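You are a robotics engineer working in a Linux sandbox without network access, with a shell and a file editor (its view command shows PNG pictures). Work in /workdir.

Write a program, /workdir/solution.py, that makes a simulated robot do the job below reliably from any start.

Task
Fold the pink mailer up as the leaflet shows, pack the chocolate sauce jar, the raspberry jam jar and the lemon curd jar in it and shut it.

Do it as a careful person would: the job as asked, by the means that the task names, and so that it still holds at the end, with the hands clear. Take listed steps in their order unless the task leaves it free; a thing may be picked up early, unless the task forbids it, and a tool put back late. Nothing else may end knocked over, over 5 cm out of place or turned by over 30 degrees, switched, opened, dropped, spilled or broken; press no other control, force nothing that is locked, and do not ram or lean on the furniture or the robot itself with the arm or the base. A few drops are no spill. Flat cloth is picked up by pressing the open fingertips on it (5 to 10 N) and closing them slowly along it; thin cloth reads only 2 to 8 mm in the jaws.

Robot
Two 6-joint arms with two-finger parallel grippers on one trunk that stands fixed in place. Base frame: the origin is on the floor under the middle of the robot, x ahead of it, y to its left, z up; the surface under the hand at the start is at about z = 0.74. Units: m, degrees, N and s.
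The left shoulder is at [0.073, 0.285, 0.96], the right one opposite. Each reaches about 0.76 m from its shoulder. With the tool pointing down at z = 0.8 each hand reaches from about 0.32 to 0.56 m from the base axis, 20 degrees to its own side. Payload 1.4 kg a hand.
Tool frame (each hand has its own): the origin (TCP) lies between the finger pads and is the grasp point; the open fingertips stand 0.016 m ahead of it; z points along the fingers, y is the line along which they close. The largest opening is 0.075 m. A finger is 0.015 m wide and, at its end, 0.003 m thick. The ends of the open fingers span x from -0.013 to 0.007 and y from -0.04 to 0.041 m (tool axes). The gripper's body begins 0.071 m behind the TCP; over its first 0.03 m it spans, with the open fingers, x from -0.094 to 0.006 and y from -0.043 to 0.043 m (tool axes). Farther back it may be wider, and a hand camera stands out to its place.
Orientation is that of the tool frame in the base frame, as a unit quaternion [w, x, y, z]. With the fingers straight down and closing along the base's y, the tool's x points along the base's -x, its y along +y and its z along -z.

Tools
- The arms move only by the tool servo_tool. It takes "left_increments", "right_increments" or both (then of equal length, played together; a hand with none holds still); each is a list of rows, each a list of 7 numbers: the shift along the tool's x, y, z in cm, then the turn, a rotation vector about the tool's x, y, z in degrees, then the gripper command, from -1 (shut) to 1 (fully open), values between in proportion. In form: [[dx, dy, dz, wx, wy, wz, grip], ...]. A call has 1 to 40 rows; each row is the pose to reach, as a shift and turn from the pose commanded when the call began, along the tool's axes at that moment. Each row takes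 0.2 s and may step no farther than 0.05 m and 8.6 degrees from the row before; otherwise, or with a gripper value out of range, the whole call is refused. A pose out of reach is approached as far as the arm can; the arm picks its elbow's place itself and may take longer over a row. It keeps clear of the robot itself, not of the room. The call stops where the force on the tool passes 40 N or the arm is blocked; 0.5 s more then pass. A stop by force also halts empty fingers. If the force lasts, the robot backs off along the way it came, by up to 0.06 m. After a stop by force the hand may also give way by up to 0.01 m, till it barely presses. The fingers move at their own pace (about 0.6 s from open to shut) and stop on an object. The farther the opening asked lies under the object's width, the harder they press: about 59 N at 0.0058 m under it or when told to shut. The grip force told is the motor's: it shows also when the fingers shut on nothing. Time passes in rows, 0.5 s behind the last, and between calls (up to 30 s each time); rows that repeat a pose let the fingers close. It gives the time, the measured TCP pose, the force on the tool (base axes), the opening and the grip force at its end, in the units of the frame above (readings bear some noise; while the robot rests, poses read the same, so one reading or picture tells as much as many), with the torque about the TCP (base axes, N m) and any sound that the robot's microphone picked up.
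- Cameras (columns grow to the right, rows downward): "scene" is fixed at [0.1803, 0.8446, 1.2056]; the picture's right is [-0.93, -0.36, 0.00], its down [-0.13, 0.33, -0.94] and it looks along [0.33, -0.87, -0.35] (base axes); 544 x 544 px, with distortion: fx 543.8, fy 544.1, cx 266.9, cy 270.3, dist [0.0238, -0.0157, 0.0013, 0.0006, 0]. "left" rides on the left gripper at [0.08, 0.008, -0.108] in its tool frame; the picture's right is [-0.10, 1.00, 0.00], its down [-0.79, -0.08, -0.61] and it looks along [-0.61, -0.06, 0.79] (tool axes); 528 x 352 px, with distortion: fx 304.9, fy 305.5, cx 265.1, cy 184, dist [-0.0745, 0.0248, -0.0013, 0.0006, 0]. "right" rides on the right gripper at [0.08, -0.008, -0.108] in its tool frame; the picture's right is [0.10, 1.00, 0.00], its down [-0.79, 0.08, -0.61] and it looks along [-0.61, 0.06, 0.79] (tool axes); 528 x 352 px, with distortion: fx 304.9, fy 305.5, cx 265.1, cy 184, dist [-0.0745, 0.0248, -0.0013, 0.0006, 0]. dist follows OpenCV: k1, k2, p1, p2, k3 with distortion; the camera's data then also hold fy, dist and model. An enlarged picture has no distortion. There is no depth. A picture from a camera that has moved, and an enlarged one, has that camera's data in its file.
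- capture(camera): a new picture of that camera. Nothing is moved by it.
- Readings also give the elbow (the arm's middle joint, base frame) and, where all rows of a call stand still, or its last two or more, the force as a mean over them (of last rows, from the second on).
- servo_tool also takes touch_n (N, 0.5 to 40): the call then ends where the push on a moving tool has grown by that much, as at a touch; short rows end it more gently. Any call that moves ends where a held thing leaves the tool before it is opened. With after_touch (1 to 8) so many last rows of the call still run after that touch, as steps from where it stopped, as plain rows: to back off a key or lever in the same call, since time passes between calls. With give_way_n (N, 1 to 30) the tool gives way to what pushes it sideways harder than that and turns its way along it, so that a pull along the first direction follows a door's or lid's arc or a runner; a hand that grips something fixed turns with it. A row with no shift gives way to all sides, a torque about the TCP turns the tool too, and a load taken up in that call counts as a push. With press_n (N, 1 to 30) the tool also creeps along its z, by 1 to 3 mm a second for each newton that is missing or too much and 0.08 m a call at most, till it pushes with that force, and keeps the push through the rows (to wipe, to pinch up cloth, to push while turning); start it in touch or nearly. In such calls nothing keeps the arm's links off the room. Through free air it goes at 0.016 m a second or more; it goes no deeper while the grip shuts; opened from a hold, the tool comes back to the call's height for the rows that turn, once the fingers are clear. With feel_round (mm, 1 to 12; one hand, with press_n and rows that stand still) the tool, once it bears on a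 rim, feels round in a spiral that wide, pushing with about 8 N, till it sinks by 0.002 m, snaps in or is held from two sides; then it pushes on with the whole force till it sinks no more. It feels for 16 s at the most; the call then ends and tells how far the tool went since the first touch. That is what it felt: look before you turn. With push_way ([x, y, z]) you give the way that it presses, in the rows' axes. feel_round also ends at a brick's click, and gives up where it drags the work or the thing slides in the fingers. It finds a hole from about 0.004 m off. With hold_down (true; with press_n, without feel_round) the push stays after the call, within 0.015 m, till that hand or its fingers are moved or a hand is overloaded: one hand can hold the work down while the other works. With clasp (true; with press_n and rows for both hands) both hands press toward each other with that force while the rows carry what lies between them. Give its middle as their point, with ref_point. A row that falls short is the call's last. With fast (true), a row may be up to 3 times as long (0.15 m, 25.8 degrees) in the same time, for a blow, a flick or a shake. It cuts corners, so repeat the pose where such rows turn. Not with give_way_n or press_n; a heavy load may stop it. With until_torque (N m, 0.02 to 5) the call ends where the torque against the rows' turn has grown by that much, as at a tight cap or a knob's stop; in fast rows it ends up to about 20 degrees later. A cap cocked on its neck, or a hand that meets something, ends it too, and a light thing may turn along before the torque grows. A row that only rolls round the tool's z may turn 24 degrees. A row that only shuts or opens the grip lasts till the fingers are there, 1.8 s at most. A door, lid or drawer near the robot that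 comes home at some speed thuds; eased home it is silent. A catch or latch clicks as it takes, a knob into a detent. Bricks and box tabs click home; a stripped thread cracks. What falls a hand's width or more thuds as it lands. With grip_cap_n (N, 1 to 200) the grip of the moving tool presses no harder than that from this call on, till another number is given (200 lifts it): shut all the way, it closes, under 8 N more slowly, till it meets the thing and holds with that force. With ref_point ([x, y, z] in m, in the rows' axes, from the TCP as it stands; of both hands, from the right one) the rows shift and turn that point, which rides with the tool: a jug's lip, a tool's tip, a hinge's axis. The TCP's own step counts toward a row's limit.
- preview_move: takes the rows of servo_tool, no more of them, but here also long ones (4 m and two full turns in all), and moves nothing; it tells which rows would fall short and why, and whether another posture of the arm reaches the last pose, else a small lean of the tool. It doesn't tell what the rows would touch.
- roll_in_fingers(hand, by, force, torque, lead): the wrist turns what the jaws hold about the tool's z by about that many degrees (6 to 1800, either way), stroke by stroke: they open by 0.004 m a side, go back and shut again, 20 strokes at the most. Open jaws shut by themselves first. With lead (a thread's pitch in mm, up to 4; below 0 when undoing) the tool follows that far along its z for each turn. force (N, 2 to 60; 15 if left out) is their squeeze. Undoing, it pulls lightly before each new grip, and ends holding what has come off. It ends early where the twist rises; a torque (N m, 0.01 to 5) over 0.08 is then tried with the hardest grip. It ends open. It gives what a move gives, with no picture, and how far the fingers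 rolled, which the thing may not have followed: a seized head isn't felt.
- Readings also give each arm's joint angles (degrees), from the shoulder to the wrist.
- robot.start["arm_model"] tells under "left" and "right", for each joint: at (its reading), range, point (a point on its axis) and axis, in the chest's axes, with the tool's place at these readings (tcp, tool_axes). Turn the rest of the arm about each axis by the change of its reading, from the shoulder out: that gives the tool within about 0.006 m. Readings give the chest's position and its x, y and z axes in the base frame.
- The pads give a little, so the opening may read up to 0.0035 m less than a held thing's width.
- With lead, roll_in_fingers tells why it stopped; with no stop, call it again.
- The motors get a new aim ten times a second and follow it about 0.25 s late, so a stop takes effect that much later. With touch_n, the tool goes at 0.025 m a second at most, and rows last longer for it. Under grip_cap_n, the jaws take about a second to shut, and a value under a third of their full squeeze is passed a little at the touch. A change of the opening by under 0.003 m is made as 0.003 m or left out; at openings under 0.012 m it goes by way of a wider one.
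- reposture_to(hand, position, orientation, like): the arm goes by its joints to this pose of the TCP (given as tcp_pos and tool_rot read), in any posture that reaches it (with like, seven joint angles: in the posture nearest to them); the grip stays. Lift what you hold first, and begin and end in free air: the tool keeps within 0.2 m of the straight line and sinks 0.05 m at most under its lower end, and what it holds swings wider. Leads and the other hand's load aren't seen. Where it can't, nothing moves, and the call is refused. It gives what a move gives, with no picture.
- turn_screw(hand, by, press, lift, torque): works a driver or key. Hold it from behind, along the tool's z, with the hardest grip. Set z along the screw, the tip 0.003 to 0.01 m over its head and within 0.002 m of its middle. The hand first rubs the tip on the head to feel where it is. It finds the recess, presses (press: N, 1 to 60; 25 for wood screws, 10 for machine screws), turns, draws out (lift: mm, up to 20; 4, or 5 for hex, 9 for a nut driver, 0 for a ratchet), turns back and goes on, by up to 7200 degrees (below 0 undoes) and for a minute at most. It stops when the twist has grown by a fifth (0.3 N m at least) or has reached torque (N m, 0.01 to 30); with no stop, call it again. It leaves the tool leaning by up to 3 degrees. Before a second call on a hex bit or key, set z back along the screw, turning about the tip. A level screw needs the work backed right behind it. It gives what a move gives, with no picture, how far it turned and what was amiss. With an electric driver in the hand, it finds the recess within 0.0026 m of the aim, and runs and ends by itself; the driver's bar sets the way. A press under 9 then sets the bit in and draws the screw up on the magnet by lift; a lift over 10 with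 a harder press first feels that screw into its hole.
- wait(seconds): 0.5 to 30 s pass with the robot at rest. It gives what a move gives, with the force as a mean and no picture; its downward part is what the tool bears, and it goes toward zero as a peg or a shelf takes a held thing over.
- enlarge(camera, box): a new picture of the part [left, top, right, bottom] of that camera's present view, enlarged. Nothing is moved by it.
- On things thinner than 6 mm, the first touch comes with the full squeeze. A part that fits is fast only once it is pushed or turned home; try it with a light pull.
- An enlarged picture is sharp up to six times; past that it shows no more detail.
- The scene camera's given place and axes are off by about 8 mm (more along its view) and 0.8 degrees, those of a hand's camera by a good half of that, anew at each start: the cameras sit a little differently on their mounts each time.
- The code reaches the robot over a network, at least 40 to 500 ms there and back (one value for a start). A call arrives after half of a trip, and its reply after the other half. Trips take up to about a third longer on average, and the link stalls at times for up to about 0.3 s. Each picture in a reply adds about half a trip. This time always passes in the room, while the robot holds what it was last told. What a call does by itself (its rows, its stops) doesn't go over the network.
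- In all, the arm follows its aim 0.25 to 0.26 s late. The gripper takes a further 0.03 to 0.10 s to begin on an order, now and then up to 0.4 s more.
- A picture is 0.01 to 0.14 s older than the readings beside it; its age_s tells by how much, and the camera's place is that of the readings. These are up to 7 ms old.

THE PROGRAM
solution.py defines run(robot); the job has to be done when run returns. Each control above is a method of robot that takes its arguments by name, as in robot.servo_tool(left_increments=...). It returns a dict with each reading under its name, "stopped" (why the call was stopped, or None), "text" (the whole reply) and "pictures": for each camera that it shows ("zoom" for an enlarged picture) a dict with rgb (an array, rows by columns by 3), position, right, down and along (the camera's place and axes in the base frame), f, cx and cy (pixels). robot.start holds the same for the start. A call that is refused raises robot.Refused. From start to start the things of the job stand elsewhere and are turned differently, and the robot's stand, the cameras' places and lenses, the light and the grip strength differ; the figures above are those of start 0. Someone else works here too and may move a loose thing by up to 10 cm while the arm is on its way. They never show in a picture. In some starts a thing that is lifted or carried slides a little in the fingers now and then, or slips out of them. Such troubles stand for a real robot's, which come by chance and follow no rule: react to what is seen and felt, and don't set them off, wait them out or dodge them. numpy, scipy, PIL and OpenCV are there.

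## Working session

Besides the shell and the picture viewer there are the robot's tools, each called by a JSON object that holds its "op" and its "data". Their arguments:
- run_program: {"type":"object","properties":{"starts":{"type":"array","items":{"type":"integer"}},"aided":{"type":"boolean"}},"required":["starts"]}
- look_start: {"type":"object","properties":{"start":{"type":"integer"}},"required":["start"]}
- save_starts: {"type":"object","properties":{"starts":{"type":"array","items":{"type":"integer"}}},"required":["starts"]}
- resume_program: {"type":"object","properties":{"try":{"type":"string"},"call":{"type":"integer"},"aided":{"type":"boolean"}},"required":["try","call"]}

Start 0 reads:
time: 0.0
left_tcp_pos: [0.2733, 0.0105, 0.9523]
left_tool_rot: [0.003, 0.001, 1.0, -0.002]
left_contact_force: [0.6, -0.1, 0.2]
left_moment: [0.0, -0.03, -0.01]
left_gripper_width: 0.075
left_grasp_force: 0.0
left_joint angles: [48.4, 25.5, 0.0, 79.4, 74.7, 90.1, 48.4]
left_elbow: [0.149, 0.2001, 1.1982]
right_tcp_pos: [0.316, -0.3288, 0.991]
right_tool_rot: [-0.001, -0.003, 1.0, 0.001]
right_contact_force: [1.3, 1.2, 0.5]
right_moment: [0.0, 0.0, 0.03]
right_gripper_width: 0.075
right_grasp_force: 0.1
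right_joint angles: [-5.5, 6.4, 0.0, 95.3, 78.3, 89.9, -5.8]
right_elbow: [0.1091, -0.305, 1.222]
chest position: [0.0, -0.0, 0.96]
chest axes: [[1.0, 0.0, 0.0], [0.0, 1.0, 0.0], [0.0, 0.0, 1.0]]
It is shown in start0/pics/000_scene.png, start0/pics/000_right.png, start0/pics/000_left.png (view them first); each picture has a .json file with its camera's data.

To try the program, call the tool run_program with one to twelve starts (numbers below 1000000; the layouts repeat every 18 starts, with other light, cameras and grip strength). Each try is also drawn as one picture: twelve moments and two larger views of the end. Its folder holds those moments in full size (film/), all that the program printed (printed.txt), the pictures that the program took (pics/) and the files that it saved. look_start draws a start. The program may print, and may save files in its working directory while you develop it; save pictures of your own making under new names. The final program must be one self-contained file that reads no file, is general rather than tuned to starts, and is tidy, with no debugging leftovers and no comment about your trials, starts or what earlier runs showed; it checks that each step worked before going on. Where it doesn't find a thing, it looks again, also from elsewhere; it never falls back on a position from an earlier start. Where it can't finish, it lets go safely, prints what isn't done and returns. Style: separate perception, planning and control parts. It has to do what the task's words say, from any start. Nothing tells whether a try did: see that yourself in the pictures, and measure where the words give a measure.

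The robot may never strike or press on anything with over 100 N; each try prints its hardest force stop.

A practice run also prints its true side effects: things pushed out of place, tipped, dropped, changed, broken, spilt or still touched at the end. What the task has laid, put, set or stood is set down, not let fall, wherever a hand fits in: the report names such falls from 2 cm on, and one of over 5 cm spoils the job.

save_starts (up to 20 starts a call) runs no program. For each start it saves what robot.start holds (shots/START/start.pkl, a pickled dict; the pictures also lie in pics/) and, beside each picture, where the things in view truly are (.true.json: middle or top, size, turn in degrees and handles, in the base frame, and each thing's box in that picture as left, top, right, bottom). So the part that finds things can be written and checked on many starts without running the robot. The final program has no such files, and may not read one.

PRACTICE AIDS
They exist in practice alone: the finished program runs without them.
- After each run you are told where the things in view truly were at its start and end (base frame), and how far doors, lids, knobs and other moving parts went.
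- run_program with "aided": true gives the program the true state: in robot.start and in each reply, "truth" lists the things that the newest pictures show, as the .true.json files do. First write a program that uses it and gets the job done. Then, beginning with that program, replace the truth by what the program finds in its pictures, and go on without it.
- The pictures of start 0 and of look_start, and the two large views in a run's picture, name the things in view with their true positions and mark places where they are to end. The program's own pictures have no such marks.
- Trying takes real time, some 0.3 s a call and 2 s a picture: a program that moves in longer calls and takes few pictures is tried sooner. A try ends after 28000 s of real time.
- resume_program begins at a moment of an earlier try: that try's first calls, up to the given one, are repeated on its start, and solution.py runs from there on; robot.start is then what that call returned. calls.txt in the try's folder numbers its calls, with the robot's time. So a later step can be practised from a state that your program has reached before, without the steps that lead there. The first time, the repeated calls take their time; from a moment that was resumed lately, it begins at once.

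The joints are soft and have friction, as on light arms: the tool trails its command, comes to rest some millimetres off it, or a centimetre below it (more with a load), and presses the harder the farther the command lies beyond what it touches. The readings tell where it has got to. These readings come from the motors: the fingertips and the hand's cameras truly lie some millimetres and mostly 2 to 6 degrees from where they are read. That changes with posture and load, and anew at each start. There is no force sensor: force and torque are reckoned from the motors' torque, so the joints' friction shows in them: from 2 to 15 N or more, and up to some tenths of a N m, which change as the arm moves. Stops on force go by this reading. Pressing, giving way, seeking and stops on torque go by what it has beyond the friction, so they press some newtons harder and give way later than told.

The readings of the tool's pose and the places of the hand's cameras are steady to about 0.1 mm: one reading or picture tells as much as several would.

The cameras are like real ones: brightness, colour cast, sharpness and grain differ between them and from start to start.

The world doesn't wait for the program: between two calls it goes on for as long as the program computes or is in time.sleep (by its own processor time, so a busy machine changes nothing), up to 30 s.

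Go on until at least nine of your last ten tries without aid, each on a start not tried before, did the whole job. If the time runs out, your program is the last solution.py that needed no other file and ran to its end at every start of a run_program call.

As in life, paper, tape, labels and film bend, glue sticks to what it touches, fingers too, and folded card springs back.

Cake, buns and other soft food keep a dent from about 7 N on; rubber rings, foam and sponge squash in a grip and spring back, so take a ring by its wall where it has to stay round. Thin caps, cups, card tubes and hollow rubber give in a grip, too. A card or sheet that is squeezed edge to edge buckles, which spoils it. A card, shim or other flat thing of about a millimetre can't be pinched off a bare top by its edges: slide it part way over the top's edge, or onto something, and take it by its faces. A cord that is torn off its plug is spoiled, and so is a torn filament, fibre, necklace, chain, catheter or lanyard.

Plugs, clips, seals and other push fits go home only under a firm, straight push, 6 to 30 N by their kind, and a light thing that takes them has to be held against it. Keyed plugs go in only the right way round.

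```bash
cd /workdir; ls -laR . | head -50; cat start0/pics/*.json; nproc; free -g; python3 --version
```

```text
.:
total 16
drwxr-xr-x  4 agent agent 4096 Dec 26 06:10 .
drwxr-xr-x 22 root  root  4096 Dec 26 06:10 ..
drwxr-xr-x  2 agent agent 4096 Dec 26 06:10 pics
drwxr-xr-x  3 agent agent 4096 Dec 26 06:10 start0

./pics:
total 8
drwxr-xr-x 2 agent agent 4096 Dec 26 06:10 .
drwxr-xr-x 4 agent agent 4096 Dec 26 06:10 ..

./start0:
total 12
drwxr-xr-x 3 agent agent 4096 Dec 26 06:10 .
drwxr-xr-x 4 agent agent 4096 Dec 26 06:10 ..
drwxr-xr-x 2 agent agent 4096 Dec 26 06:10 pics

./start0/pics:
total 868
drwxr-xr-x 2 agent agent   4096 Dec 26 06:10 .
drwxr-xr-x 3 agent agent   4096 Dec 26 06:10 ..
-rw-r--r-- 1 agent agent    276 Jan  1  1970 000_left.json
-rw-r--r-- 1 agent agent 235622 Jan  1  1970 000_left.png
-rw-r--r-- 1 agent agent    278 Jan  1  1970 000_right.json
-rw-r--r-- 1 agent agent 257452 Jan  1  1970 000_right.png
-rw-r--r-- 1 agent agent    277 Jan  1  1970 000_scene.json
-rw-r--r-- 1 agent agent 368822 Jan  1  1970 000_scene.png
{"position": [0.193, 0.0191, 1.0586], "right": [0.0999, 0.995, -0.0011], "down": [0.7833, -0.078, 0.6167], "along": [0.6135, -0.0625, -0.7872], "f": 304.9, "cx": 265.1, "cy": 184.0, "fy": 305.5, "dist": [-0.0745, 0.0248, -0.0013, 0.0006, 0], "model": "radial", "age_s": 0.054}{"position": [0.2366, -0.3374, 1.0986], "right": [-0.1011, 0.9949, 0.0037], "down": [0.7877, 0.0777, 0.6111], "along": [0.6077, 0.0648, -0.7915], "f": 304.9, "cx": 265.1, "cy": 184.0, "fy": 305.5, "dist": [-0.0745, 0.0248, -0.0013, 0.0006, 0], "model": "radial", "age_s": 0.027}{"position": [0.1803, 0.8446, 1.2056], "right": [-0.9342, -0.3567, 0.0], "down": [-0.1262, 0.3305, -0.9353], "along": [0.3336, -0.8738, -0.3537], "f": 543.8, "cx": 266.9, "cy": 270.3, "fy":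 544.1, "dist": [0.0238, -0.0157, 0.0013, 0.0006, 0], "model": "radial", "age_s": 0.097}2
               total        used        free      shared  buff/cache   available
Mem:               3           0           3           0           0           3
Swap:              0           0           0
Python 3.13.15
```

View /workdir/start0/pics/000_scene.png

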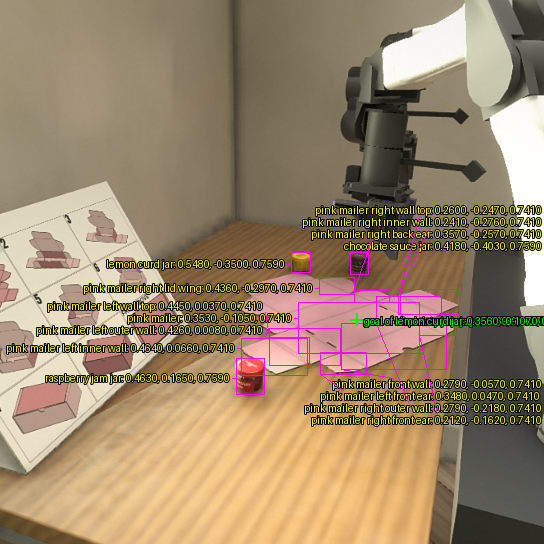

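View /workdir/start0/pics/000_right.png

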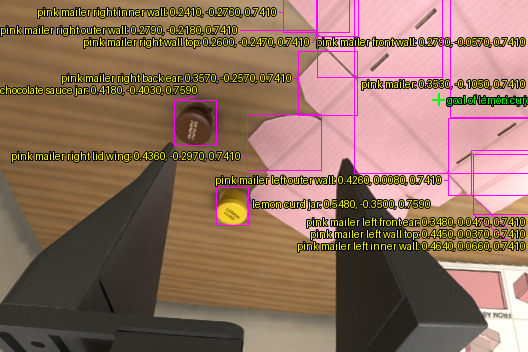

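View /workdir/start0/pics/000_left.png

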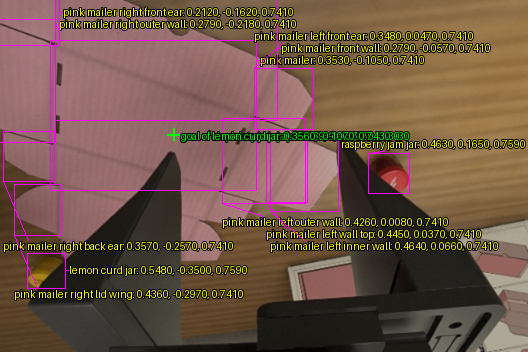

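{"op": "save_starts", "data": {"starts": [0,1,2,3,4,5,6,7,8,9,10,11,12,13,14,15,16,17]}}

```text
shots/0: start.pkl, pics/000_scene.true.json, pics/000_right.true.json, pics/000_left.true.json
shots/1: start.pkl, pics/000_scene.true.json, pics/000_right.true.json, pics/000_left.true.json
shots/2: start.pkl, pics/000_scene.true.json, pics/000_right.true.json, pics/000_left.true.json
shots/3: start.pkl, pics/000_scene.true.json, pics/000_right.true.json, pics/000_left.true.json
shots/4: start.pkl, pics/000_scene.true.json, pics/000_right.true.json, pics/000_left.true.json
shots/5: start.pkl, pics/000_scene.true.json, pics/000_right.true.json, pics/000_left.true.json
shots/6: start.pkl, pics/000_scene.true.json, pics/000_right.true.json, pics/000_left.true.json
shots/7: start.pkl, pics/000_scene.true.json, pics/000_right.true.json, pics/000_left.true.json
shots/8: start.pkl, pics/000_scene.true.json, pics/000_right.true.json, pics/000_left.true.json
shots/9: start.pkl, pics/000_scene.true.json, pics/000_right.true.json, pics/000_left.true.json
shots/10: start.pkl, pics/000_scene.true.json, pics/000_right.true.json, pics/000_left.true.json
shots/11: start.pkl, pics/000_scene.true.json, pics/000_right.true.json, pics/000_left.true.json
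shots/12: start.pkl, pics/000_scene.true.json, pics/000_right.true.json, pics/000_left.true.json
shots/13: start.pkl, pics/000_scene.true.json, pics/000_right.true.json, pics/000_left.true.json
shots/14: start.pkl, pics/000_scene.true.json, pics/000_right.true.json, pics/000_left.true.json
shots/15: start.pkl, pics/000_scene.true.json, pics/000_right.true.json, pics/000_left.true.json
shots/16: start.pkl, pics/000_scene.true.json, pics/000_right.true.json, pics/000_left.true.json
shots/17: start.pkl, pics/000_scene.true.json, pics/000_right.true.json, pics/000_left.true.json
```

```bash
cd /workdir; ls shots/0 shots/0/pics; cat shots/0/pics/000_scene.true.json; echo; python3 -c "
import pickle
d=pickle.load(open('shots/0/start.pkl','rb'))
for k,v in d.items():
    if k=='pictures':
        for c,p in v.items():
            print(c,{a:(b.shape if a=='rgb' else b) for a,b in p.items()})
    else: print(k,':',v)
"; pip list 2>/dev/null
```

```text
shots/0:
pics
start.pkl

shots/0/pics:
000_left.json
000_left.png
000_left.true.json
000_right.json
000_right.png
000_right.true.json
000_scene.json
000_scene.png
000_scene.true.json
{"time_s": 0.0, "things": [{"name": "pink mailer", "centre": [0.353, -0.105, 0.741], "size": [0.206, 0.113, 0.003], "yaw": -123.0, "tilt": 0, "foot_top_z": [0.74, 0.743], "box": [298, 302, 419, 353]}, {"name": "chocolate sauce jar", "centre": [0.418, -0.403, 0.759], "size": [0.044, 0.044, 0.039], "yaw": 169.0, "tilt": 0, "foot_top_z": [0.74, 0.779], "box": [350, 252, 368, 274]}, {"name": "pink mailer inside", "top": [0.356, -0.107, 0.743], "size": [0.162, 0.086], "yaw": -123.0}, {"name": "raspberry jam jar", "centre": [0.463, 0.165, 0.759], "size": [0.044, 0.044, 0.039], "yaw": 155.0, "tilt": 0, "foot_top_z": [0.74, 0.779], "box": [236, 358, 264, 394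]}, {"name": "lemon curd jar", "centre": [0.548, -0.35, 0.759], "size": [0.044, 0.044, 0.039], "yaw": 49.0, "tilt": 0, "foot_top_z": [0.74, 0.779], "box": [291, 252, 310, 272]}, {"name": "pink mailer front wall", "centre": [0.279, -0.057, 0.741], "moves": "turns", "axis": [0.55, 0.84, 0.0], "pivot": [0.305, -0.074, 0.741], "now": 0.0, "shut_open": [90.0, 0.0], "box": [341, 323, 446, 369]}, {"name": "pink mailer left front ear", "centre": [0.348, 0.047, 0.741], "handles": [[0.362, 0.061, 0.741]], "moves": "turns", "axis": [0.84, -0.55, 0.0], "pivot": [0.333, 0.027, 0.741], "now": -0.0, "shut_open": [90.0, 0.0], "box": [320, 352, 366, 374]}, {"name": "pink mailer left outer wall", "centre": [0.426, 0.008, 0.741], "moves": "turns", "axis": [0.84, -0.55, 0.0], "pivot": [0.409, -0.018, 0.741], "now": -0.0, "shut_open": [90.0, 0.0], "box": [269, 328, 340, 365]}, {"name": "pink mailer right back ear", "centre": [0.357, -0.257, 0.741], "handles": [[0.343, -0.271, 0.741]], "moves": "turns", "axis": [-0.84, 0.55, 0.0], "pivot": [0.372, -0.237, 0.741], "now": 0.0, "shut_open": [90.0, 0.0], "box": [354, 290, 389, 302]}, {"name": "pink mailer right inner wall", "centre": [0.241, -0.276, 0.741], "handles": [[0.228, -0.295, 0.741]], "moves": "turns", "axis": [-0.84, 0.55, 0.0], "pivot": [0.258, -0.25, 0.741], "now": 0.0, "shut_open": [90.0, 0.0], "box": [400, 289, 459, 314]}, {"name": "pink mailer left wall top", "centre": [0.445, 0.037, 0.741], "moves": "turns", "axis": [0.84, -0.55, 0.0], "pivot": [0.444, 0.034, 0.741], "now": 0.0, "shut_open": [90.0, 0.0], "box": [269, 337, 309, 365]}, {"name": "pink mailer right wall top", "centre": [0.26, -0.247, 0.741], "moves": "turns", "axis": [-0.84, 0.55, 0.0], "pivot": [0.262, -0.244, 0.741], "now": 0.0, "shut_open": [90.0, 0.0], "box": [398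, 296, 441, 314]}, {"name": "pink mailer right outer wall", "centre": [0.279, -0.218, 0.741], "moves": "turns", "axis": [-0.84, 0.55, 0.0], "pivot": [0.296, -0.191, 0.741], "now": -0.0, "shut_open": [90.0, 0.0], "box": [376, 296, 441, 323]}, {"name": "pink mailer right lid wing", "centre": [0.436, -0.297, 0.741], "handles": [[0.433, -0.322, 0.741]], "moves": "turns", "axis": [-0.84, 0.55, 0.0], "pivot": [0.447, -0.276, 0.741], "now": 0.0, "shut_open": [90.0, 0.0], "box": [319, 277, 354, 294]}, {"name": "pink mailer right front ear", "centre": [0.212, -0.162, 0.741], "handles": [[0.204, -0.181, 0.741]], "moves": "turns", "axis": [-0.84, 0.55, 0.0], "pivot": [0.224, -0.14, 0.741], "now": -0.0, "shut_open": [90.0, 0.0], "box": [419, 317, 455, 335]}, {"name": "pink mailer left inner wall", "centre": [0.464, 0.066, 0.741], "handles": [[0.477, 0.085, 0.741]], "moves": "turns", "axis": [0.84, -0.55, 0.0], "pivot": [0.447, 0.04, 0.741], "now": 0.0, "shut_open": [90.0, 0.0], "box": [241, 338, 307, 375]}]}
stopped : None
text : time: 0.0
left_tcp_pos: [0.2733, 0.0105, 0.9523]
left_tool_rot: [0.003, 0.001, 1.0, -0.002]
left_contact_force: [0.6, -0.1, 0.2]
left_moment: [0.0, -0.03, -0.01]
left_gripper_width: 0.075
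left_grasp_force: 0.0
left_joint angles: [48.4, 25.5, 0.0, 79.4, 74.7, 90.1, 48.4]
left_elbow: [0.149, 0.2001, 1.1982]
right_tcp_pos: [0.316, -0.3288, 0.991]
right_tool_rot: [-0.001, -0.003, 1.0, 0.001]
right_contact_force: [1.3, 1.2, 0.5]
right_moment: [0.0, 0.0, 0.03]
right_gripper_width: 0.075
right_grasp_force: 0.1
right_joint angles: [-5.5, 6.4, 0.0, 95.3, 78.3, 89.9, -5.8]
right_elbow: [0.1091, -0.305, 1.222]
chest position: [0.0, -0.0, 0.96]
chest axes: [[1.0, 0.0, 0.0], [0.0, 1.0, 0.0], [0.0, 0.0, 1.0]]
time : 0.0
left_tcp_pos : [0.2733, 0.0105, 0.9523]
left_tool_rot : [0.003, 0.001, 1.0, -0.002]
left_contact_force : [0.6, -0.1, 0.2]
left_moment : [0.0, -0.03, -0.01]
left_gripper_width : 0.075
left_grasp_force : 0.0
left_joint angles : [48.4, 25.5, 0.0, 79.4, 74.7, 90.1, 48.4]
left_elbow : [0.149, 0.2001, 1.1982]
right_tcp_pos : [0.316, -0.3288, 0.991]
right_tool_rot : [-0.001, -0.003, 1.0, 0.001]
right_contact_force : [1.3, 1.2, 0.5]
right_moment : [0.0, 0.0, 0.03]
right_gripper_width : 0.075
right_grasp_force : 0.1
right_joint angles : [-5.5, 6.4, 0.0, 95.3, 78.3, 89.9, -5.8]
right_elbow : [0.1091, -0.305, 1.222]
chest position : [0.0, -0.0, 0.96]
chest axes : [[1.0, 0.0, 0.0], [0.0, 1.0, 0.0], [0.0, 0.0, 1.0]]
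scene {'position': array([0.1803, 0.8446, 1.2056]), 'right': array([-0.9342, -0.3567,  0.    ]), 'down': array([-0.1262,  0.3305, -0.9353]), 'along': array([ 0.3336, -0.8738, -0.3537]), 'f': 543.8, 'cx': 266.9, 'cy': 270.3, 'fy': 544.1, 'dist': array([ 0.0238, -0.0157,  0.0013,  0.0006,  0.    ]), 'model': 'radial', 'age_s': 0.097, 'rgb': (544, 544, 3)}
right {'position': array([ 0.2366, -0.3374,  1.0986]), 'right': array([-0.1011,  0.9949,  0.0037]), 'down': array([0.7877, 0.0777, 0.6111]), 'along': array([ 0.6077,  0.0648, -0.7915]), 'f': 304.9, 'cx': 265.1, 'cy': 184.0, 'fy': 305.5, 'dist': array([-0.0745,  0.0248, -0.0013,  0.0006,  0.    ]), 'model': 'radial', 'age_s': 0.027, 'rgb': (352, 528, 3)}
left {'position': array([0.193 , 0.0191, 1.0586]), 'right': array([ 0.0999,  0.995 , -0.0011]), 'down': array([ 0.7833, -0.078 ,  0.6167]), 'along': array([ 0.6135, -0.0625, -0.7872]), 'f': 304.9, 'cx': 265.1, 'cy': 184.0, 'fy': 305.5, 'dist': array([-0.0745,  0.0248, -0.0013,  0.0006,  0.    ]), 'model': 'radial', 'age_s': 0.054, 'rgb': (352, 528, 3)}
arm_model : {'left': {'at': [48.41, 25.54, 0.0, 79.45, 74.68, 90.13, 48.35], 'range': [[-148.0, 173.0], [-88.0, 118.0], [0.0, 0.0], [2.0, 175.0], [-88.0, 88.0], [2.0, 178.0], [-118.0, 118.0]], 'point': [[0.06, 0.3, -0.0409], [0.0733, 0.285, 0.0], [0.0733, 0.285, 0.0], [0.1488, 0.1999, 0.2382], [0.3162, 0.0113, 0.2328], [0.3427, -0.0186, 0.159], [0.3167, 0.0109, 0.1235]], 'axis': [[0.0, 0.0, -1.0], [0.7479, 0.6638, 0.0], [0.0, 0.0, 0.0], [0.7479, 0.6638, 0.0], [0.7479, 0.6638, 0.0], [0.6638, -0.7479, 0.0057], [-0.0055, 0.0027, 1.0]], 'slides': [False, False, False, False, False, False, False], 'tcp': [0.2734, 0.0106, -0.0077], 'tool_axes': [[-1.0, 0.001, -0.0056], [0.001, 1.0, -0.0027], [0.0055, -0.0027, -1.0]]}, 'right': {'at':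 [-5.52, 6.43, 0.0, 95.33, 78.35, 89.87, -5.81], 'range': [[-148.0, 173.0], [-88.0, 118.0], [0.0, 0.0], [2.0, 175.0], [-88.0, 88.0], [2.0, 178.0], [-118.0, 118.0]], 'point': [[0.06, -0.3, -0.0409], [0.0799, -0.3019, 0.0], [0.0799, -0.3019, 0.0], [0.1094, -0.3047, 0.2623], [0.3603, -0.329, 0.2711], [0.3995, -0.3328, 0.1971], [0.3601, -0.3289, 0.1618]], 'axis': [[0.0, 0.0, 1.0], [0.0962, 0.9954, 0.0], [0.0, 0.0, 0.0], [0.0962, 0.9954, 0.0], [0.0962, 0.9954, 0.0], [-0.9954, 0.0962, 0.0019], [-0.0016, 0.0025, -1.0]], 'slides': [False, False, False, False, False, False, False], 'tcp': [0.3159, -0.3288, 0.0309], 'tool_axes': [[-1.0, -0.0051, 0.0016], [-0.0051, 1.0, 0.0025], [-0.0016, 0.0025, -1.0]]}}
```

View /workdir/w/scenes0.png

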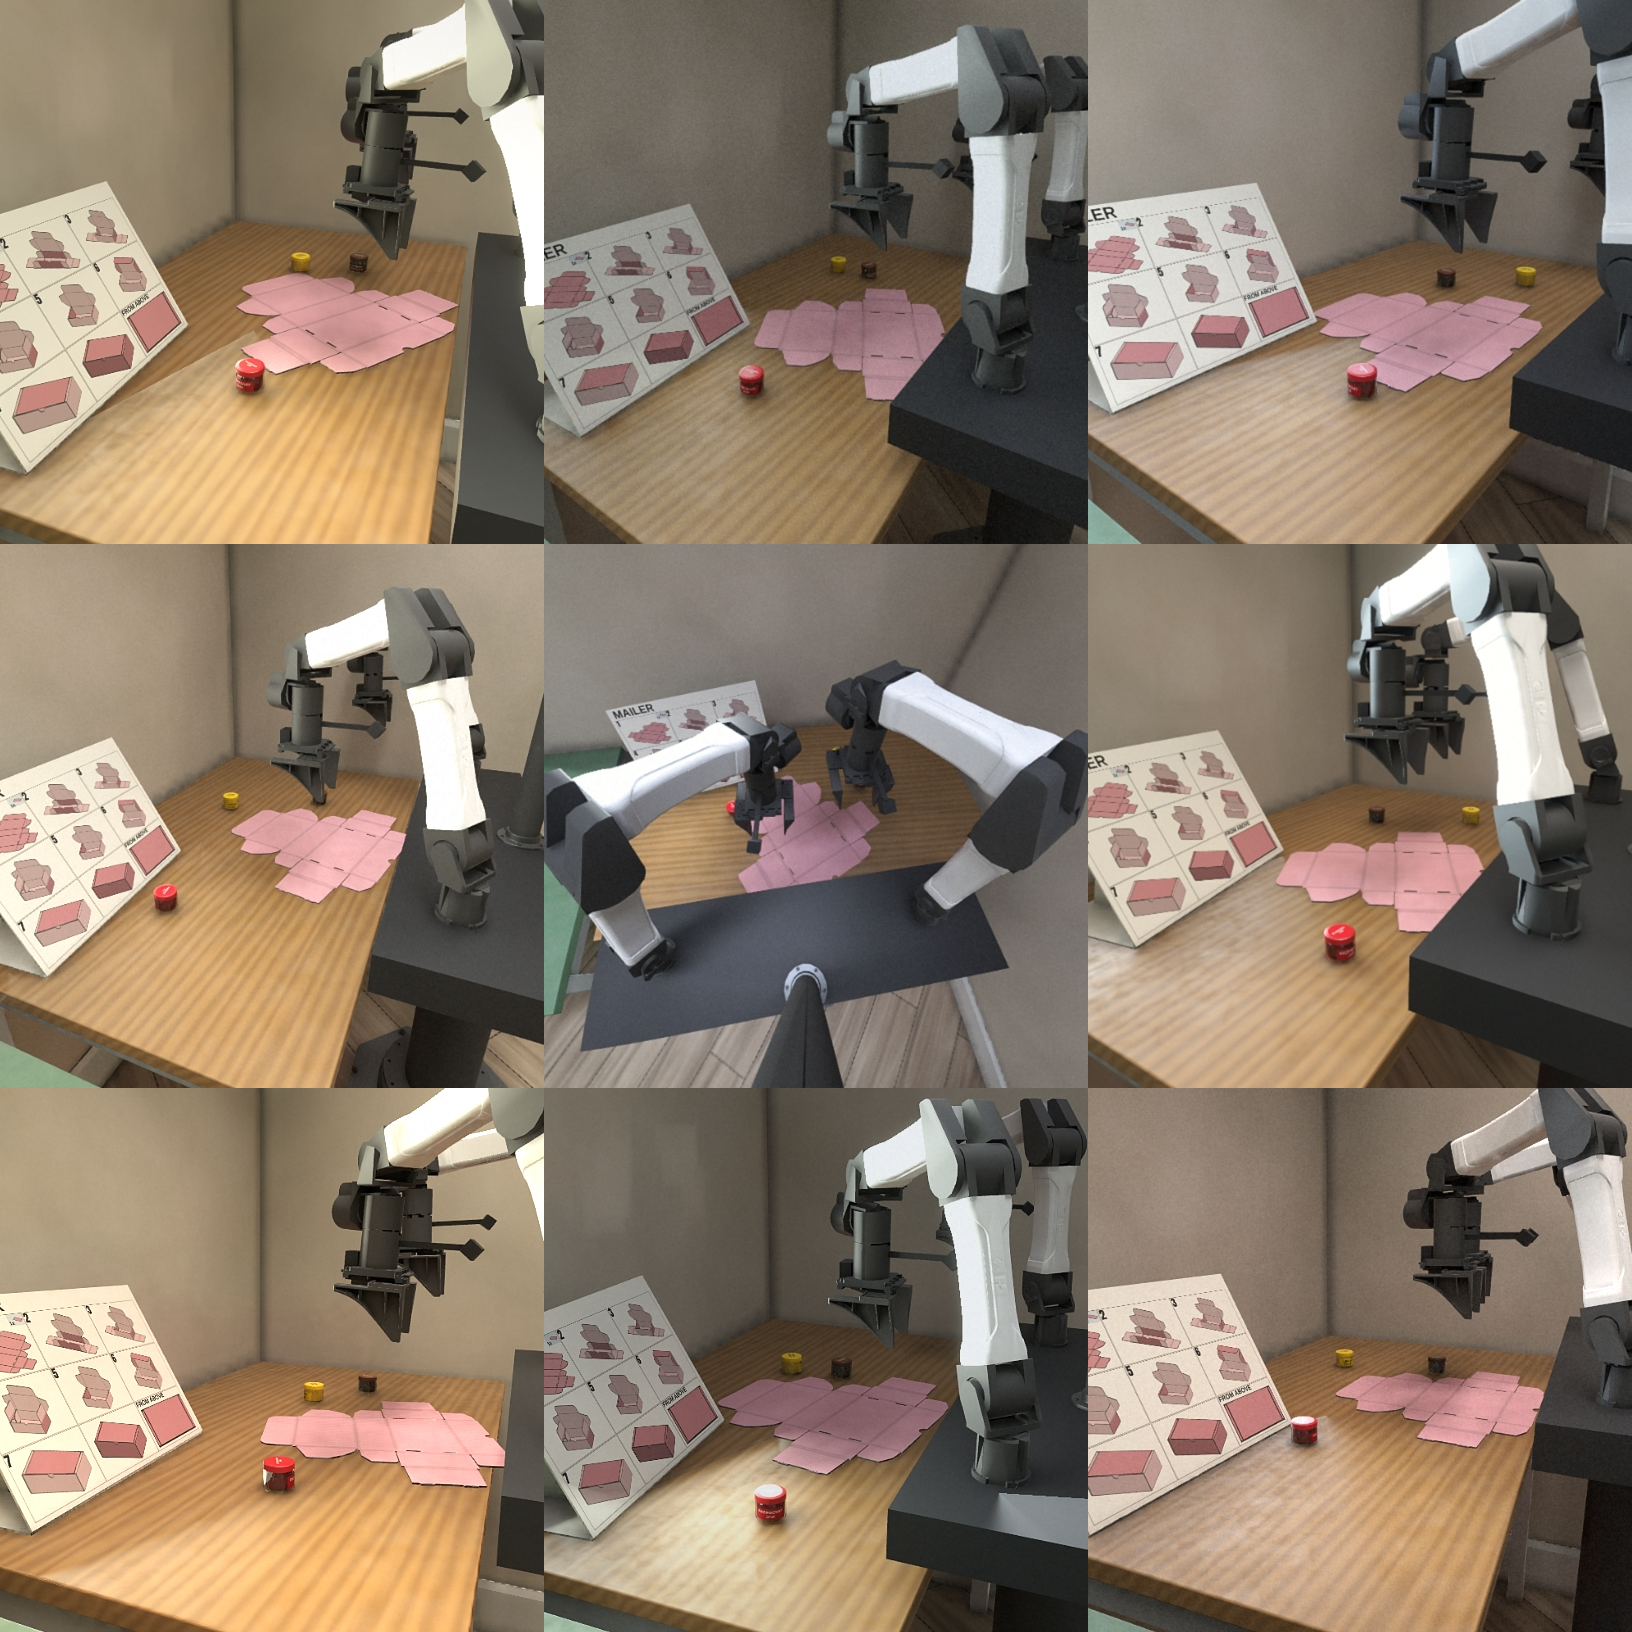

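View /workdir/w/scenes1.png

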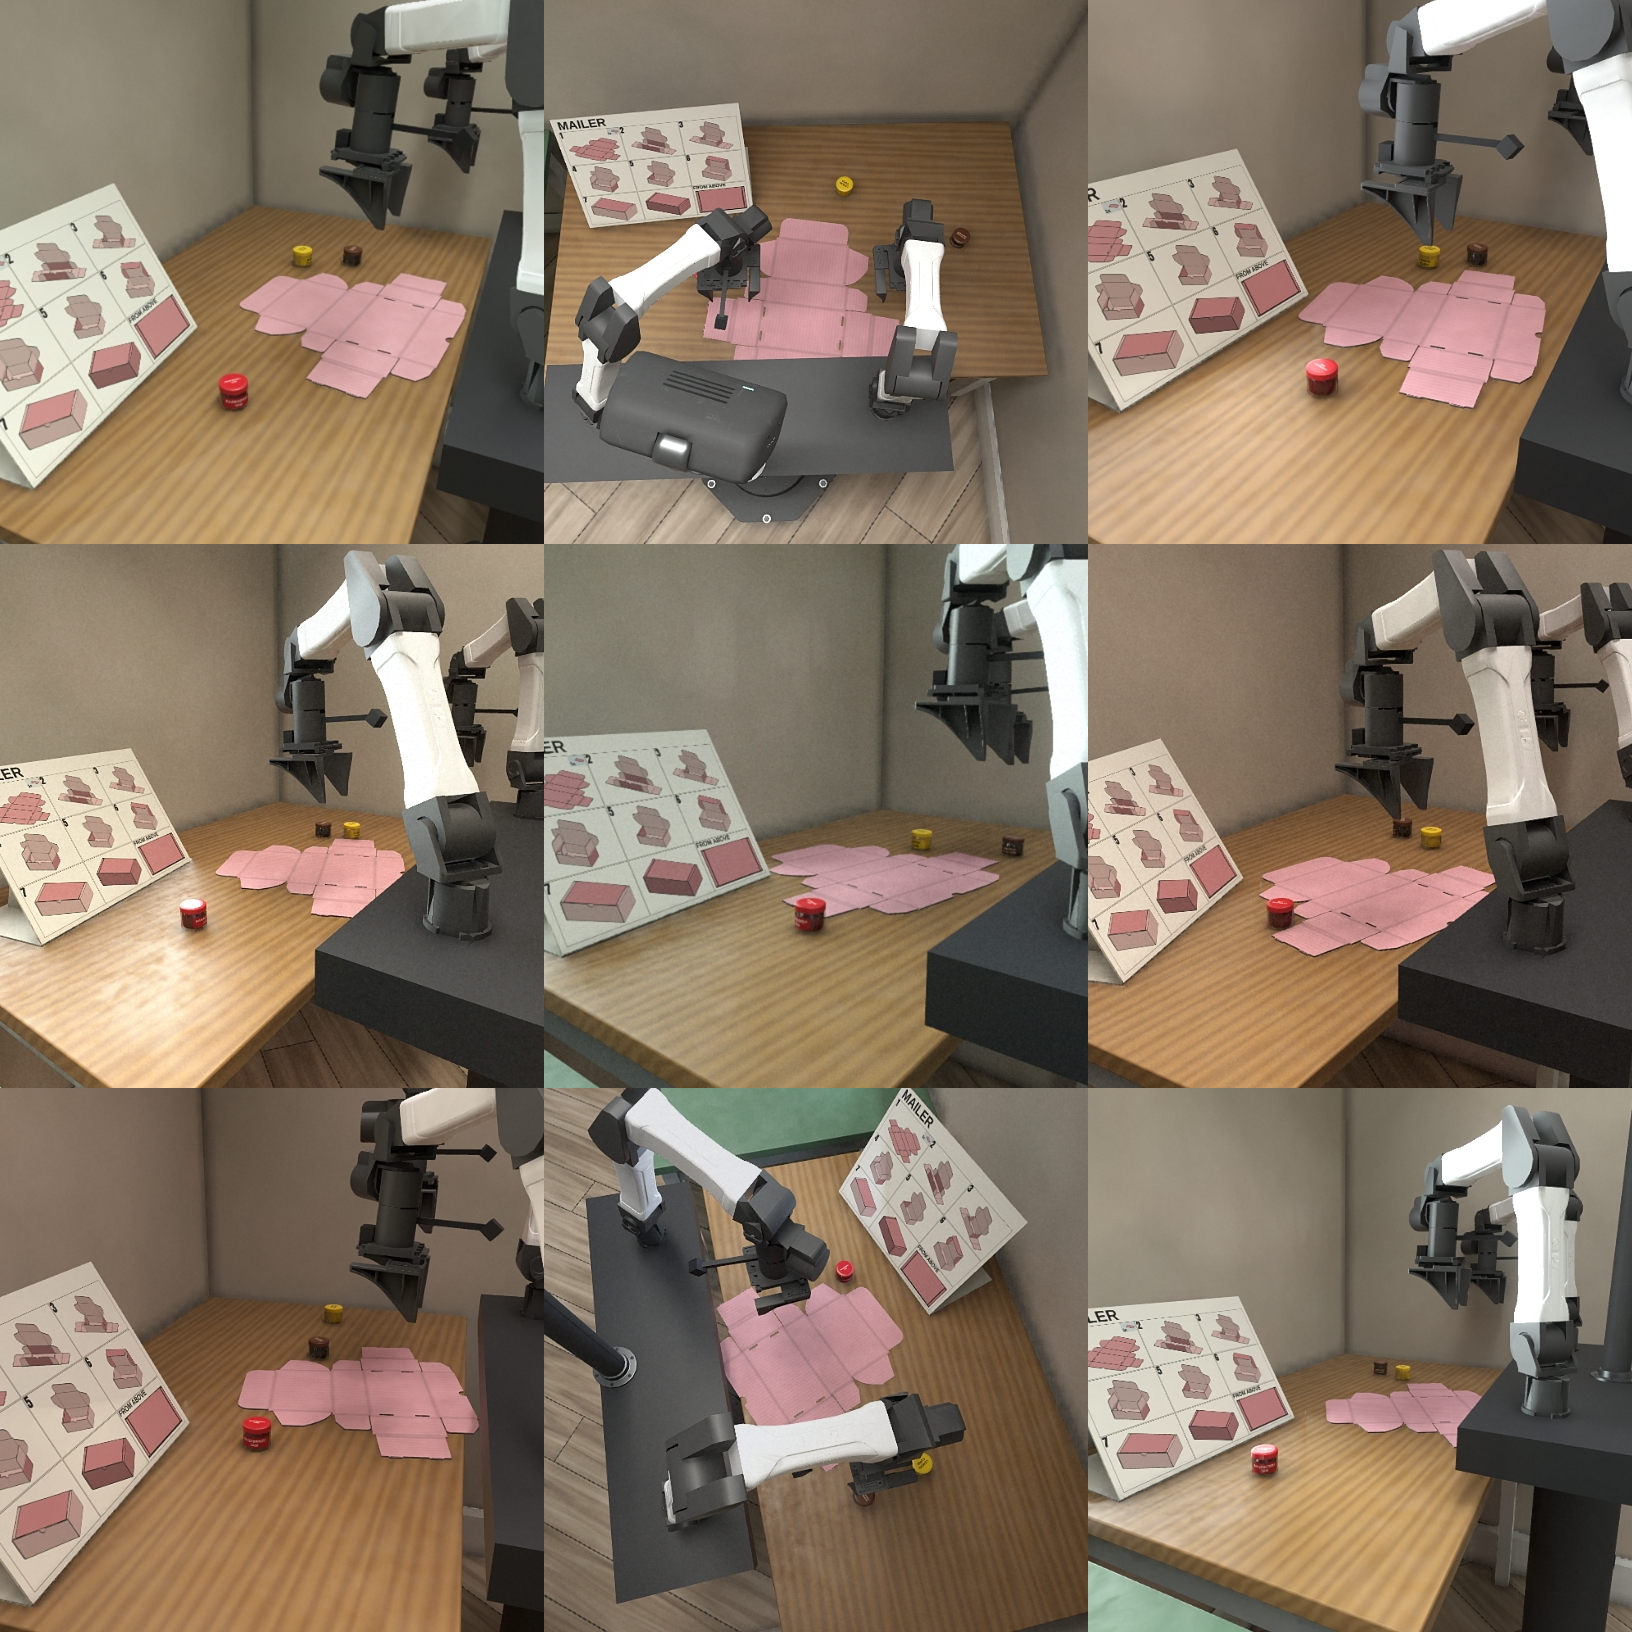

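```bash
cd /workdir; python3 - <<'E'
import json,pickle,numpy as np
for i in range(18):
    th={}
    for c in ('scene','left','right'):
        for t in json.load(open(f'shots/{i}/pics/000_{c}.true.json'))['things']:
            th[t['name']]=t
    d=pickle.load(open(f'shots/{i}/start.pkl','rb'))
    m=th['pink mailer']
    print(i,m['centre'],m['size'],m['yaw'],th.get('pink mailer inside',{}).get('size'),[ (n[:4],th[n]['centre'][:2],th[n]['size'][::2]) for n in th if 'jar' in n],'chest',d['chest position'],'L',d['left_tcp_pos'],'R',d['right_tcp_pos'])
    print('    ',[n.replace('pink mailer ','') for n in th if 'jar' not in n], d['pictures']['scene']['position'])
E
which python3; python3 -c "import mujoco; print(mujoco.__version__)"; python3 -c "
import pkgutil; print([m.name for m in pkgutil.iter_modules() if 'site-packages' in str(m.module_finder)])"; which gcc g++ cc
```

```text
0 [0.353, -0.105, 0.741] [0.206, 0.113, 0.003] -123.0 [0.162, 0.086] [('choc', [0.418, -0.403], [0.044, 0.039]), ('rasp', [0.463, 0.165], [0.044, 0.039]), ('lemo', [0.548, -0.35], [0.044, 0.039])] chest [0.0, -0.0, 0.96] L [0.2733, 0.0105, 0.9523] R [0.316, -0.3288, 0.991]
     ['pink mailer', 'inside', 'front wall', 'left front ear', 'left outer wall', 'right back ear', 'right inner wall', 'left wall top', 'right wall top', 'right outer wall', 'right lid wing', 'right front ear', 'left inner wall'] [0.1803 0.8446 1.2056]
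1 [0.327, 0.07, 0.741] [0.206, 0.113, 0.003] -62.0 [0.162, 0.086] [('choc', [0.517, -0.195], [0.044, 0.039]), ('rasp', [0.444, 0.39], [0.044, 0.039]), ('lemo', [0.612, -0.186], [0.044, 0.039])] chest [-0.0001, -0.0, 0.9601] L [0.2842, 0.1744, 1.0004] R [0.2743, -0.4443, 0.9499]
     ['pink mailer', 'inside', 'left outer wall', 'left wall top', 'left back ear', 'left inner wall', 'left front ear', 'back wall', 'front wall', 'left lid wing', 'lid', 'right outer wall', 'right back ear'] [-0.0489  0.9214  1.2505]
2 [0.4, 0.119, 0.741] [0.206, 0.113, 0.003] -91.0 [0.162, 0.086] [('choc', [0.558, -0.131], [0.044, 0.039]), ('rasp', [0.402, 0.393], [0.044, 0.039]), ('lemo', [0.413, -0.25], [0.044, 0.039])] chest [0.0001, -0.0001, 0.96] L [0.3256, 0.2201, 0.9516] R [0.2844, -0.4357, 0.9499]
     ['pink mailer', 'inside', 'left front ear', 'left outer wall', 'front wall', 'left wall top', 'left inner wall', 'left back ear', 'back wall', 'right front ear', 'right outer wall', 'left lid wing', 'lid'] [-0.0279  0.9564  1.1282]
3 [0.305, -0.043, 0.741] [0.206, 0.113, 0.003] -101.0 [0.162, 0.086] [('choc', [0.438, -0.284], [0.044, 0.039]), ('rasp', [0.566, 0.319], [0.044, 0.039]), ('lemo', [0.668, -0.158], [0.044, 0.039])] chest [-0.0001, 0.0001, 0.96] L [0.3173, 0.1077, 0.9516] R [0.3032, -0.5474, 0.952]
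     ['pink mailer', 'inside', 'left wall top', 'left outer wall', 'left inner wall', 'left front ear', 'left back ear', 'front wall', 'back wall', 'left lid wing', 'lid', 'right front ear', 'right outer wall'] [0.1166 0.8994 1.27  ]
4 [0.296, -0.073, 0.741] [0.206, 0.113, 0.003] -66.0 [0.162, 0.086] [('choc', [0.501, -0.276], [0.044, 0.039]), ('rasp', [0.463, 0.165], [0.044, 0.039]), ('lemo', [0.639, -0.221], [0.044, 0.039])] chest [-0.0002, 0.0, 0.9602] L [0.2719, 0.0325, 0.9519] R [0.2887, -0.1669, 1.0047]
     ['pink mailer', 'inside', 'left outer wall', 'left back ear', 'left wall top', 'left inner wall', 'left front ear', 'back wall', 'left lid wing', 'front wall', 'right front ear', 'right outer wall', 'lid'] [ 0.0227 -0.0115  1.4785]
5 [0.34, -0.016, 0.741] [0.206, 0.113, 0.003] -63.0 [0.162, 0.086] [('choc', [0.579, -0.252], [0.044, 0.039]), ('rasp', [0.323, 0.317], [0.044, 0.039]), ('lemo', [0.363, -0.368], [0.044, 0.039])] chest [-0.0001, 0.0, 0.96] L [0.3173, 0.1006, 0.9718] R [0.3757, -0.2381, 0.9509]
     ['pink mailer', 'inside', 'right inner wall', 'right wall top', 'right front ear', 'left outer wall', 'right outer wall', 'left back ear', 'left wall top', 'left inner wall', 'back wall', 'left lid wing', 'right back ear'] [-0.0125  0.8088  1.1282]
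6 [0.304, -0.095, 0.741] [0.206, 0.113, 0.003] -72.0 [0.162, 0.086] [('choc', [0.478, -0.391], [0.044, 0.039]), ('rasp', [0.448, 0.233], [0.044, 0.039]), ('lemo', [0.565, -0.253], [0.044, 0.039])] chest [-0.0001, 0.0001, 0.9601] L [0.3264, 0.0734, 0.9533] R [0.3085, -0.2468, 0.9974]
     ['pink mailer', 'inside', 'left back ear', 'left outer wall', 'left wall top', 'left inner wall', 'left lid wing', 'back wall', 'left front ear', 'right outer wall', 'right wall top', 'right front ear', 'right inner wall'] [0.1529 0.9321 1.0521]
7 [0.354, -0.07, 0.741] [0.206, 0.113, 0.003] -98.0 [0.162, 0.086] [('choc', [0.476, -0.276], [0.044, 0.039]), ('rasp', [0.366, 0.314], [0.044, 0.039]), ('lemo', [0.587, -0.261], [0.044, 0.039])] chest [-0.0001, -0.0001, 0.9601] L [0.2673, 0.0534, 0.9519] R [0.2329, -0.4987, 0.9717]
     ['pink mailer', 'inside', 'left front ear', 'left outer wall', 'front wall', 'left wall top', 'left inner wall', 'left back ear', 'back wall', 'right front ear', 'right inner wall', 'right outer wall', 'left lid wing'] [-0.0296  1.1262  1.261 ]
8 [0.308, 0.031, 0.741] [0.206, 0.113, 0.003] -91.0 [0.162, 0.086] [('choc', [0.445, -0.166], [0.044, 0.039]), ('rasp', [0.532, 0.355], [0.044, 0.039]), ('lemo', [0.673, -0.127], [0.044, 0.039])] chest [-0.0001, 0.0001, 0.9599] L [0.309, 0.1248, 0.9519] R [0.3233, -0.0859, 0.9515]
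     ['pink mailer', 'inside', 'right outer wall', 'left outer wall', 'right wall top', 'right back ear', 'left wall top', 'right inner wall', 'left front ear', 'left back ear', 'right front ear', 'left inner wall', 'front wall'] [0.1232 1.1343 1.1085]
9 [0.32, 0.003, 0.741] [0.206, 0.113, 0.003] -96.0 [0.162, 0.086] [('choc', [0.465, -0.246], [0.044, 0.039]), ('rasp', [0.472, 0.331], [0.044, 0.039]), ('lemo', [0.571, -0.195], [0.044, 0.039])] chest [0.0003, 0.0001, 0.96] L [0.3016, 0.1472, 1.0071] R [0.2553, -0.4706, 0.9512]
     ['pink mailer', 'inside', 'left outer wall', 'left wall top', 'left front ear', 'left inner wall', 'left back ear', 'front wall', 'back wall', 'left lid wing', 'right inner wall', 'lid', 'right wall top'] [0.1226 0.9519 1.2749]
10 [0.257, -0.124, 0.741] [0.206, 0.113, 0.003] -98.0 [0.162, 0.086] [('choc', [0.477, -0.53], [0.044, 0.039]), ('rasp', [0.398, 0.117], [0.044, 0.039]), ('lemo', [0.627, -0.243], [0.044, 0.039])] chest [0.0002, -0.0001, 0.96] L [0.2731, 0.0136, 0.9523] R [0.2698, -0.3384, 0.9513]
     ['pink mailer', 'inside', 'left outer wall', 'left wall top', 'right inner wall', 'left inner wall', 'right wall top', 'left back ear', 'left front ear', 'right outer wall', 'right back ear', 'right lid wing', 'back wall'] [-0.0784 -0.1211  2.1561]
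11 [0.348, 0.031, 0.741] [0.206, 0.113, 0.003] -81.0 [0.162, 0.086] [('choc', [0.43, -0.247], [0.044, 0.039]), ('rasp', [0.458, 0.316], [0.044, 0.039]), ('lemo', [0.513, -0.184], [0.044, 0.039])] chest [-0.0001, 0.0001, 0.96] L [0.3591, 0.161, 0.9509] R [0.2605, -0.4657, 0.9729]
     ['pink mailer', 'inside', 'left outer wall', 'left wall top', 'left back ear', 'left inner wall', 'left front ear', 'back wall', 'left lid wing', 'front wall', 'lid', 'right back ear', 'tuck flap'] [0.0802 0.8729 1.2065]
12 [0.374, -0.079, 0.741] [0.206, 0.113, 0.003] -67.0 [0.162, 0.086] [('choc', [0.552, -0.286], [0.044, 0.039]), ('rasp', [0.473, 0.301], [0.044, 0.039]), ('lemo', [0.482, -0.317], [0.044, 0.039])] chest [0.0, 0.0, 0.96] L [0.3257, 0.0793, 0.9516] R [0.2259, -0.5016, 0.9507]
     ['pink mailer', 'inside', 'left wall top', 'left inner wall', 'left outer wall', 'left back ear', 'left front ear', 'left lid wing', 'back wall', 'front wall', 'lid', 'tuck flap', 'right back ear'] [-0.0493  0.793   1.0978]
13 [0.464, -0.063, 0.741] [0.206, 0.113, 0.003] -101.0 [0.162, 0.086] [('choc', [0.37, -0.36], [0.044, 0.039]), ('rasp', [0.45, 0.22], [0.044, 0.039]), ('lemo', [0.547, -0.295], [0.044, 0.039])] chest [-0.0001, 0.0, 0.96] L [0.272, 0.0269, 0.9931] R [0.3513, -0.3013, 0.9513]
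     ['pink mailer', 'inside', 'right inner wall', 'right wall top', 'right front ear', 'right outer wall', 'front wall', 'left front ear', 'right back ear', 'left outer wall', 'left wall top', 'right lid wing', 'left inner wall'] [-0.0422  0.8368  1.0599]
14 [0.387, 0.033, 0.741] [0.206, 0.113, 0.003] -104.0 [0.162, 0.086] [('choc', [0.583, -0.331], [0.044, 0.039]), ('rasp', [0.507, 0.206], [0.044, 0.039]), ('lemo', [0.492, -0.293], [0.044, 0.039])] chest [0.0002, -0.0, 0.96] L [0.3124, 0.1243, 0.9511] R [0.3025, -0.5587, 0.9491]
     ['pink mailer', 'inside', 'left front ear', 'front wall', 'left outer wall', 'left wall top', 'left inner wall', 'left back ear', 'back wall', 'right front ear', 'right outer wall', 'right wall top', 'left lid wing'] [-0.1923  1.0601  1.2137]
15 [0.298, -0.132, 0.741] [0.206, 0.113, 0.003] -78.0 [0.162, 0.086] [('choc', [0.478, -0.273], [0.044, 0.039]), ('rasp', [0.485, 0.124], [0.044, 0.039]), ('lemo', [0.496, -0.522], [0.044, 0.039])] chest [0.0002, 0.0, 0.9599] L [0.2726, 0.0191, 0.952] R [0.2747, -0.2828, 1.029]
     ['pink mailer', 'inside', 'left outer wall', 'left wall top', 'left inner wall', 'left back ear', 'left front ear', 'back wall', 'left lid wing', 'front wall', 'right front ear', 'right outer wall', 'right wall top'] [0.2225 0.9293 1.2042]
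16 [0.295, -0.053, 0.741] [0.206, 0.113, 0.003] -69.0 [0.162, 0.086] [('choc', [0.397, -0.354], [0.044, 0.039]), ('rasp', [0.487, 0.166], [0.044, 0.039]), ('lemo', [0.531, -0.318], [0.044, 0.039])] chest [-0.0001, -0.0001, 0.9599] L [0.268, 0.055, 0.9514] R [0.3596, -0.2934, 0.9515]
     ['pink mailer', 'inside', 'left outer wall', 'right inner wall', 'left wall top', 'left back ear', 'right wall top', 'left inner wall', 'left front ear', 'right outer wall', 'back wall', 'right front ear', 'front wall'] [ 0.2693 -0.3666  1.7521]
17 [0.293, -0.003, 0.741] [0.206, 0.113, 0.003] -59.0 [0.162, 0.086] [('choc', [0.574, -0.261], [0.044, 0.039]), ('rasp', [0.471, 0.467], [0.044, 0.039]), ('lemo', [0.489, -0.231], [0.044, 0.039])] chest [0.0001, 0.0, 0.96] L [0.2525, 0.1017, 1.0102] R [0.2582, -0.465, 0.977]
     ['pink mailer', 'inside', 'left outer wall', 'left wall top', 'left back ear', 'left inner wall', 'back wall', 'front wall', 'left lid wing', 'lid', 'right outer wall', 'right back ear', 'right front ear'] [0.0181 1.0443 1.0743]
/bin/python3
3.10.0
['OpenGL', 'PIL', 'absl', 'etils', 'fsspec', 'glfw', 'importlib_resources', 'mujoco', 'numpy', 'scipy', 'typing_extensions', 'zipp']which: no gcc in (/usr/local/sbin:/usr/local/bin:/usr/sbin:/usr/bin:/sbin:/bin)
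which: no g++ in (/usr/local/sbin:/usr/local/bin:/usr/sbin:/usr/bin:/sbin:/bin)
which: no cc in (/usr/local/sbin:/usr/local/bin:/usr/sbin:/usr/bin:/sbin:/bin)
```

```bash
cd /workdir; cat > solution.py <<'E'
import numpy as np, pickle
from PIL import Image
def run(robot):
    print([a for a in dir(robot) if not a.startswith('_')])
    for i,box in enumerate([[0,100,210,240],[5,115,100,180],[70,115,165,180],[120,105,215,170],[20,150,115,215],[75,145,170,210],[120,140,215,205],[25,175,120,240],[80,170,175,235],[125,165,220,230],[150,200,370,370],[200,200,340,300]]):
        r=robot.enlarge(camera='scene',box=box)
        z=r['pictures']['zoom']
        print(i,z['rgb'].shape,{k:v for k,v in z.items() if k!='rgb'},r['text'][:300])
E
```

```text
(no output)
```

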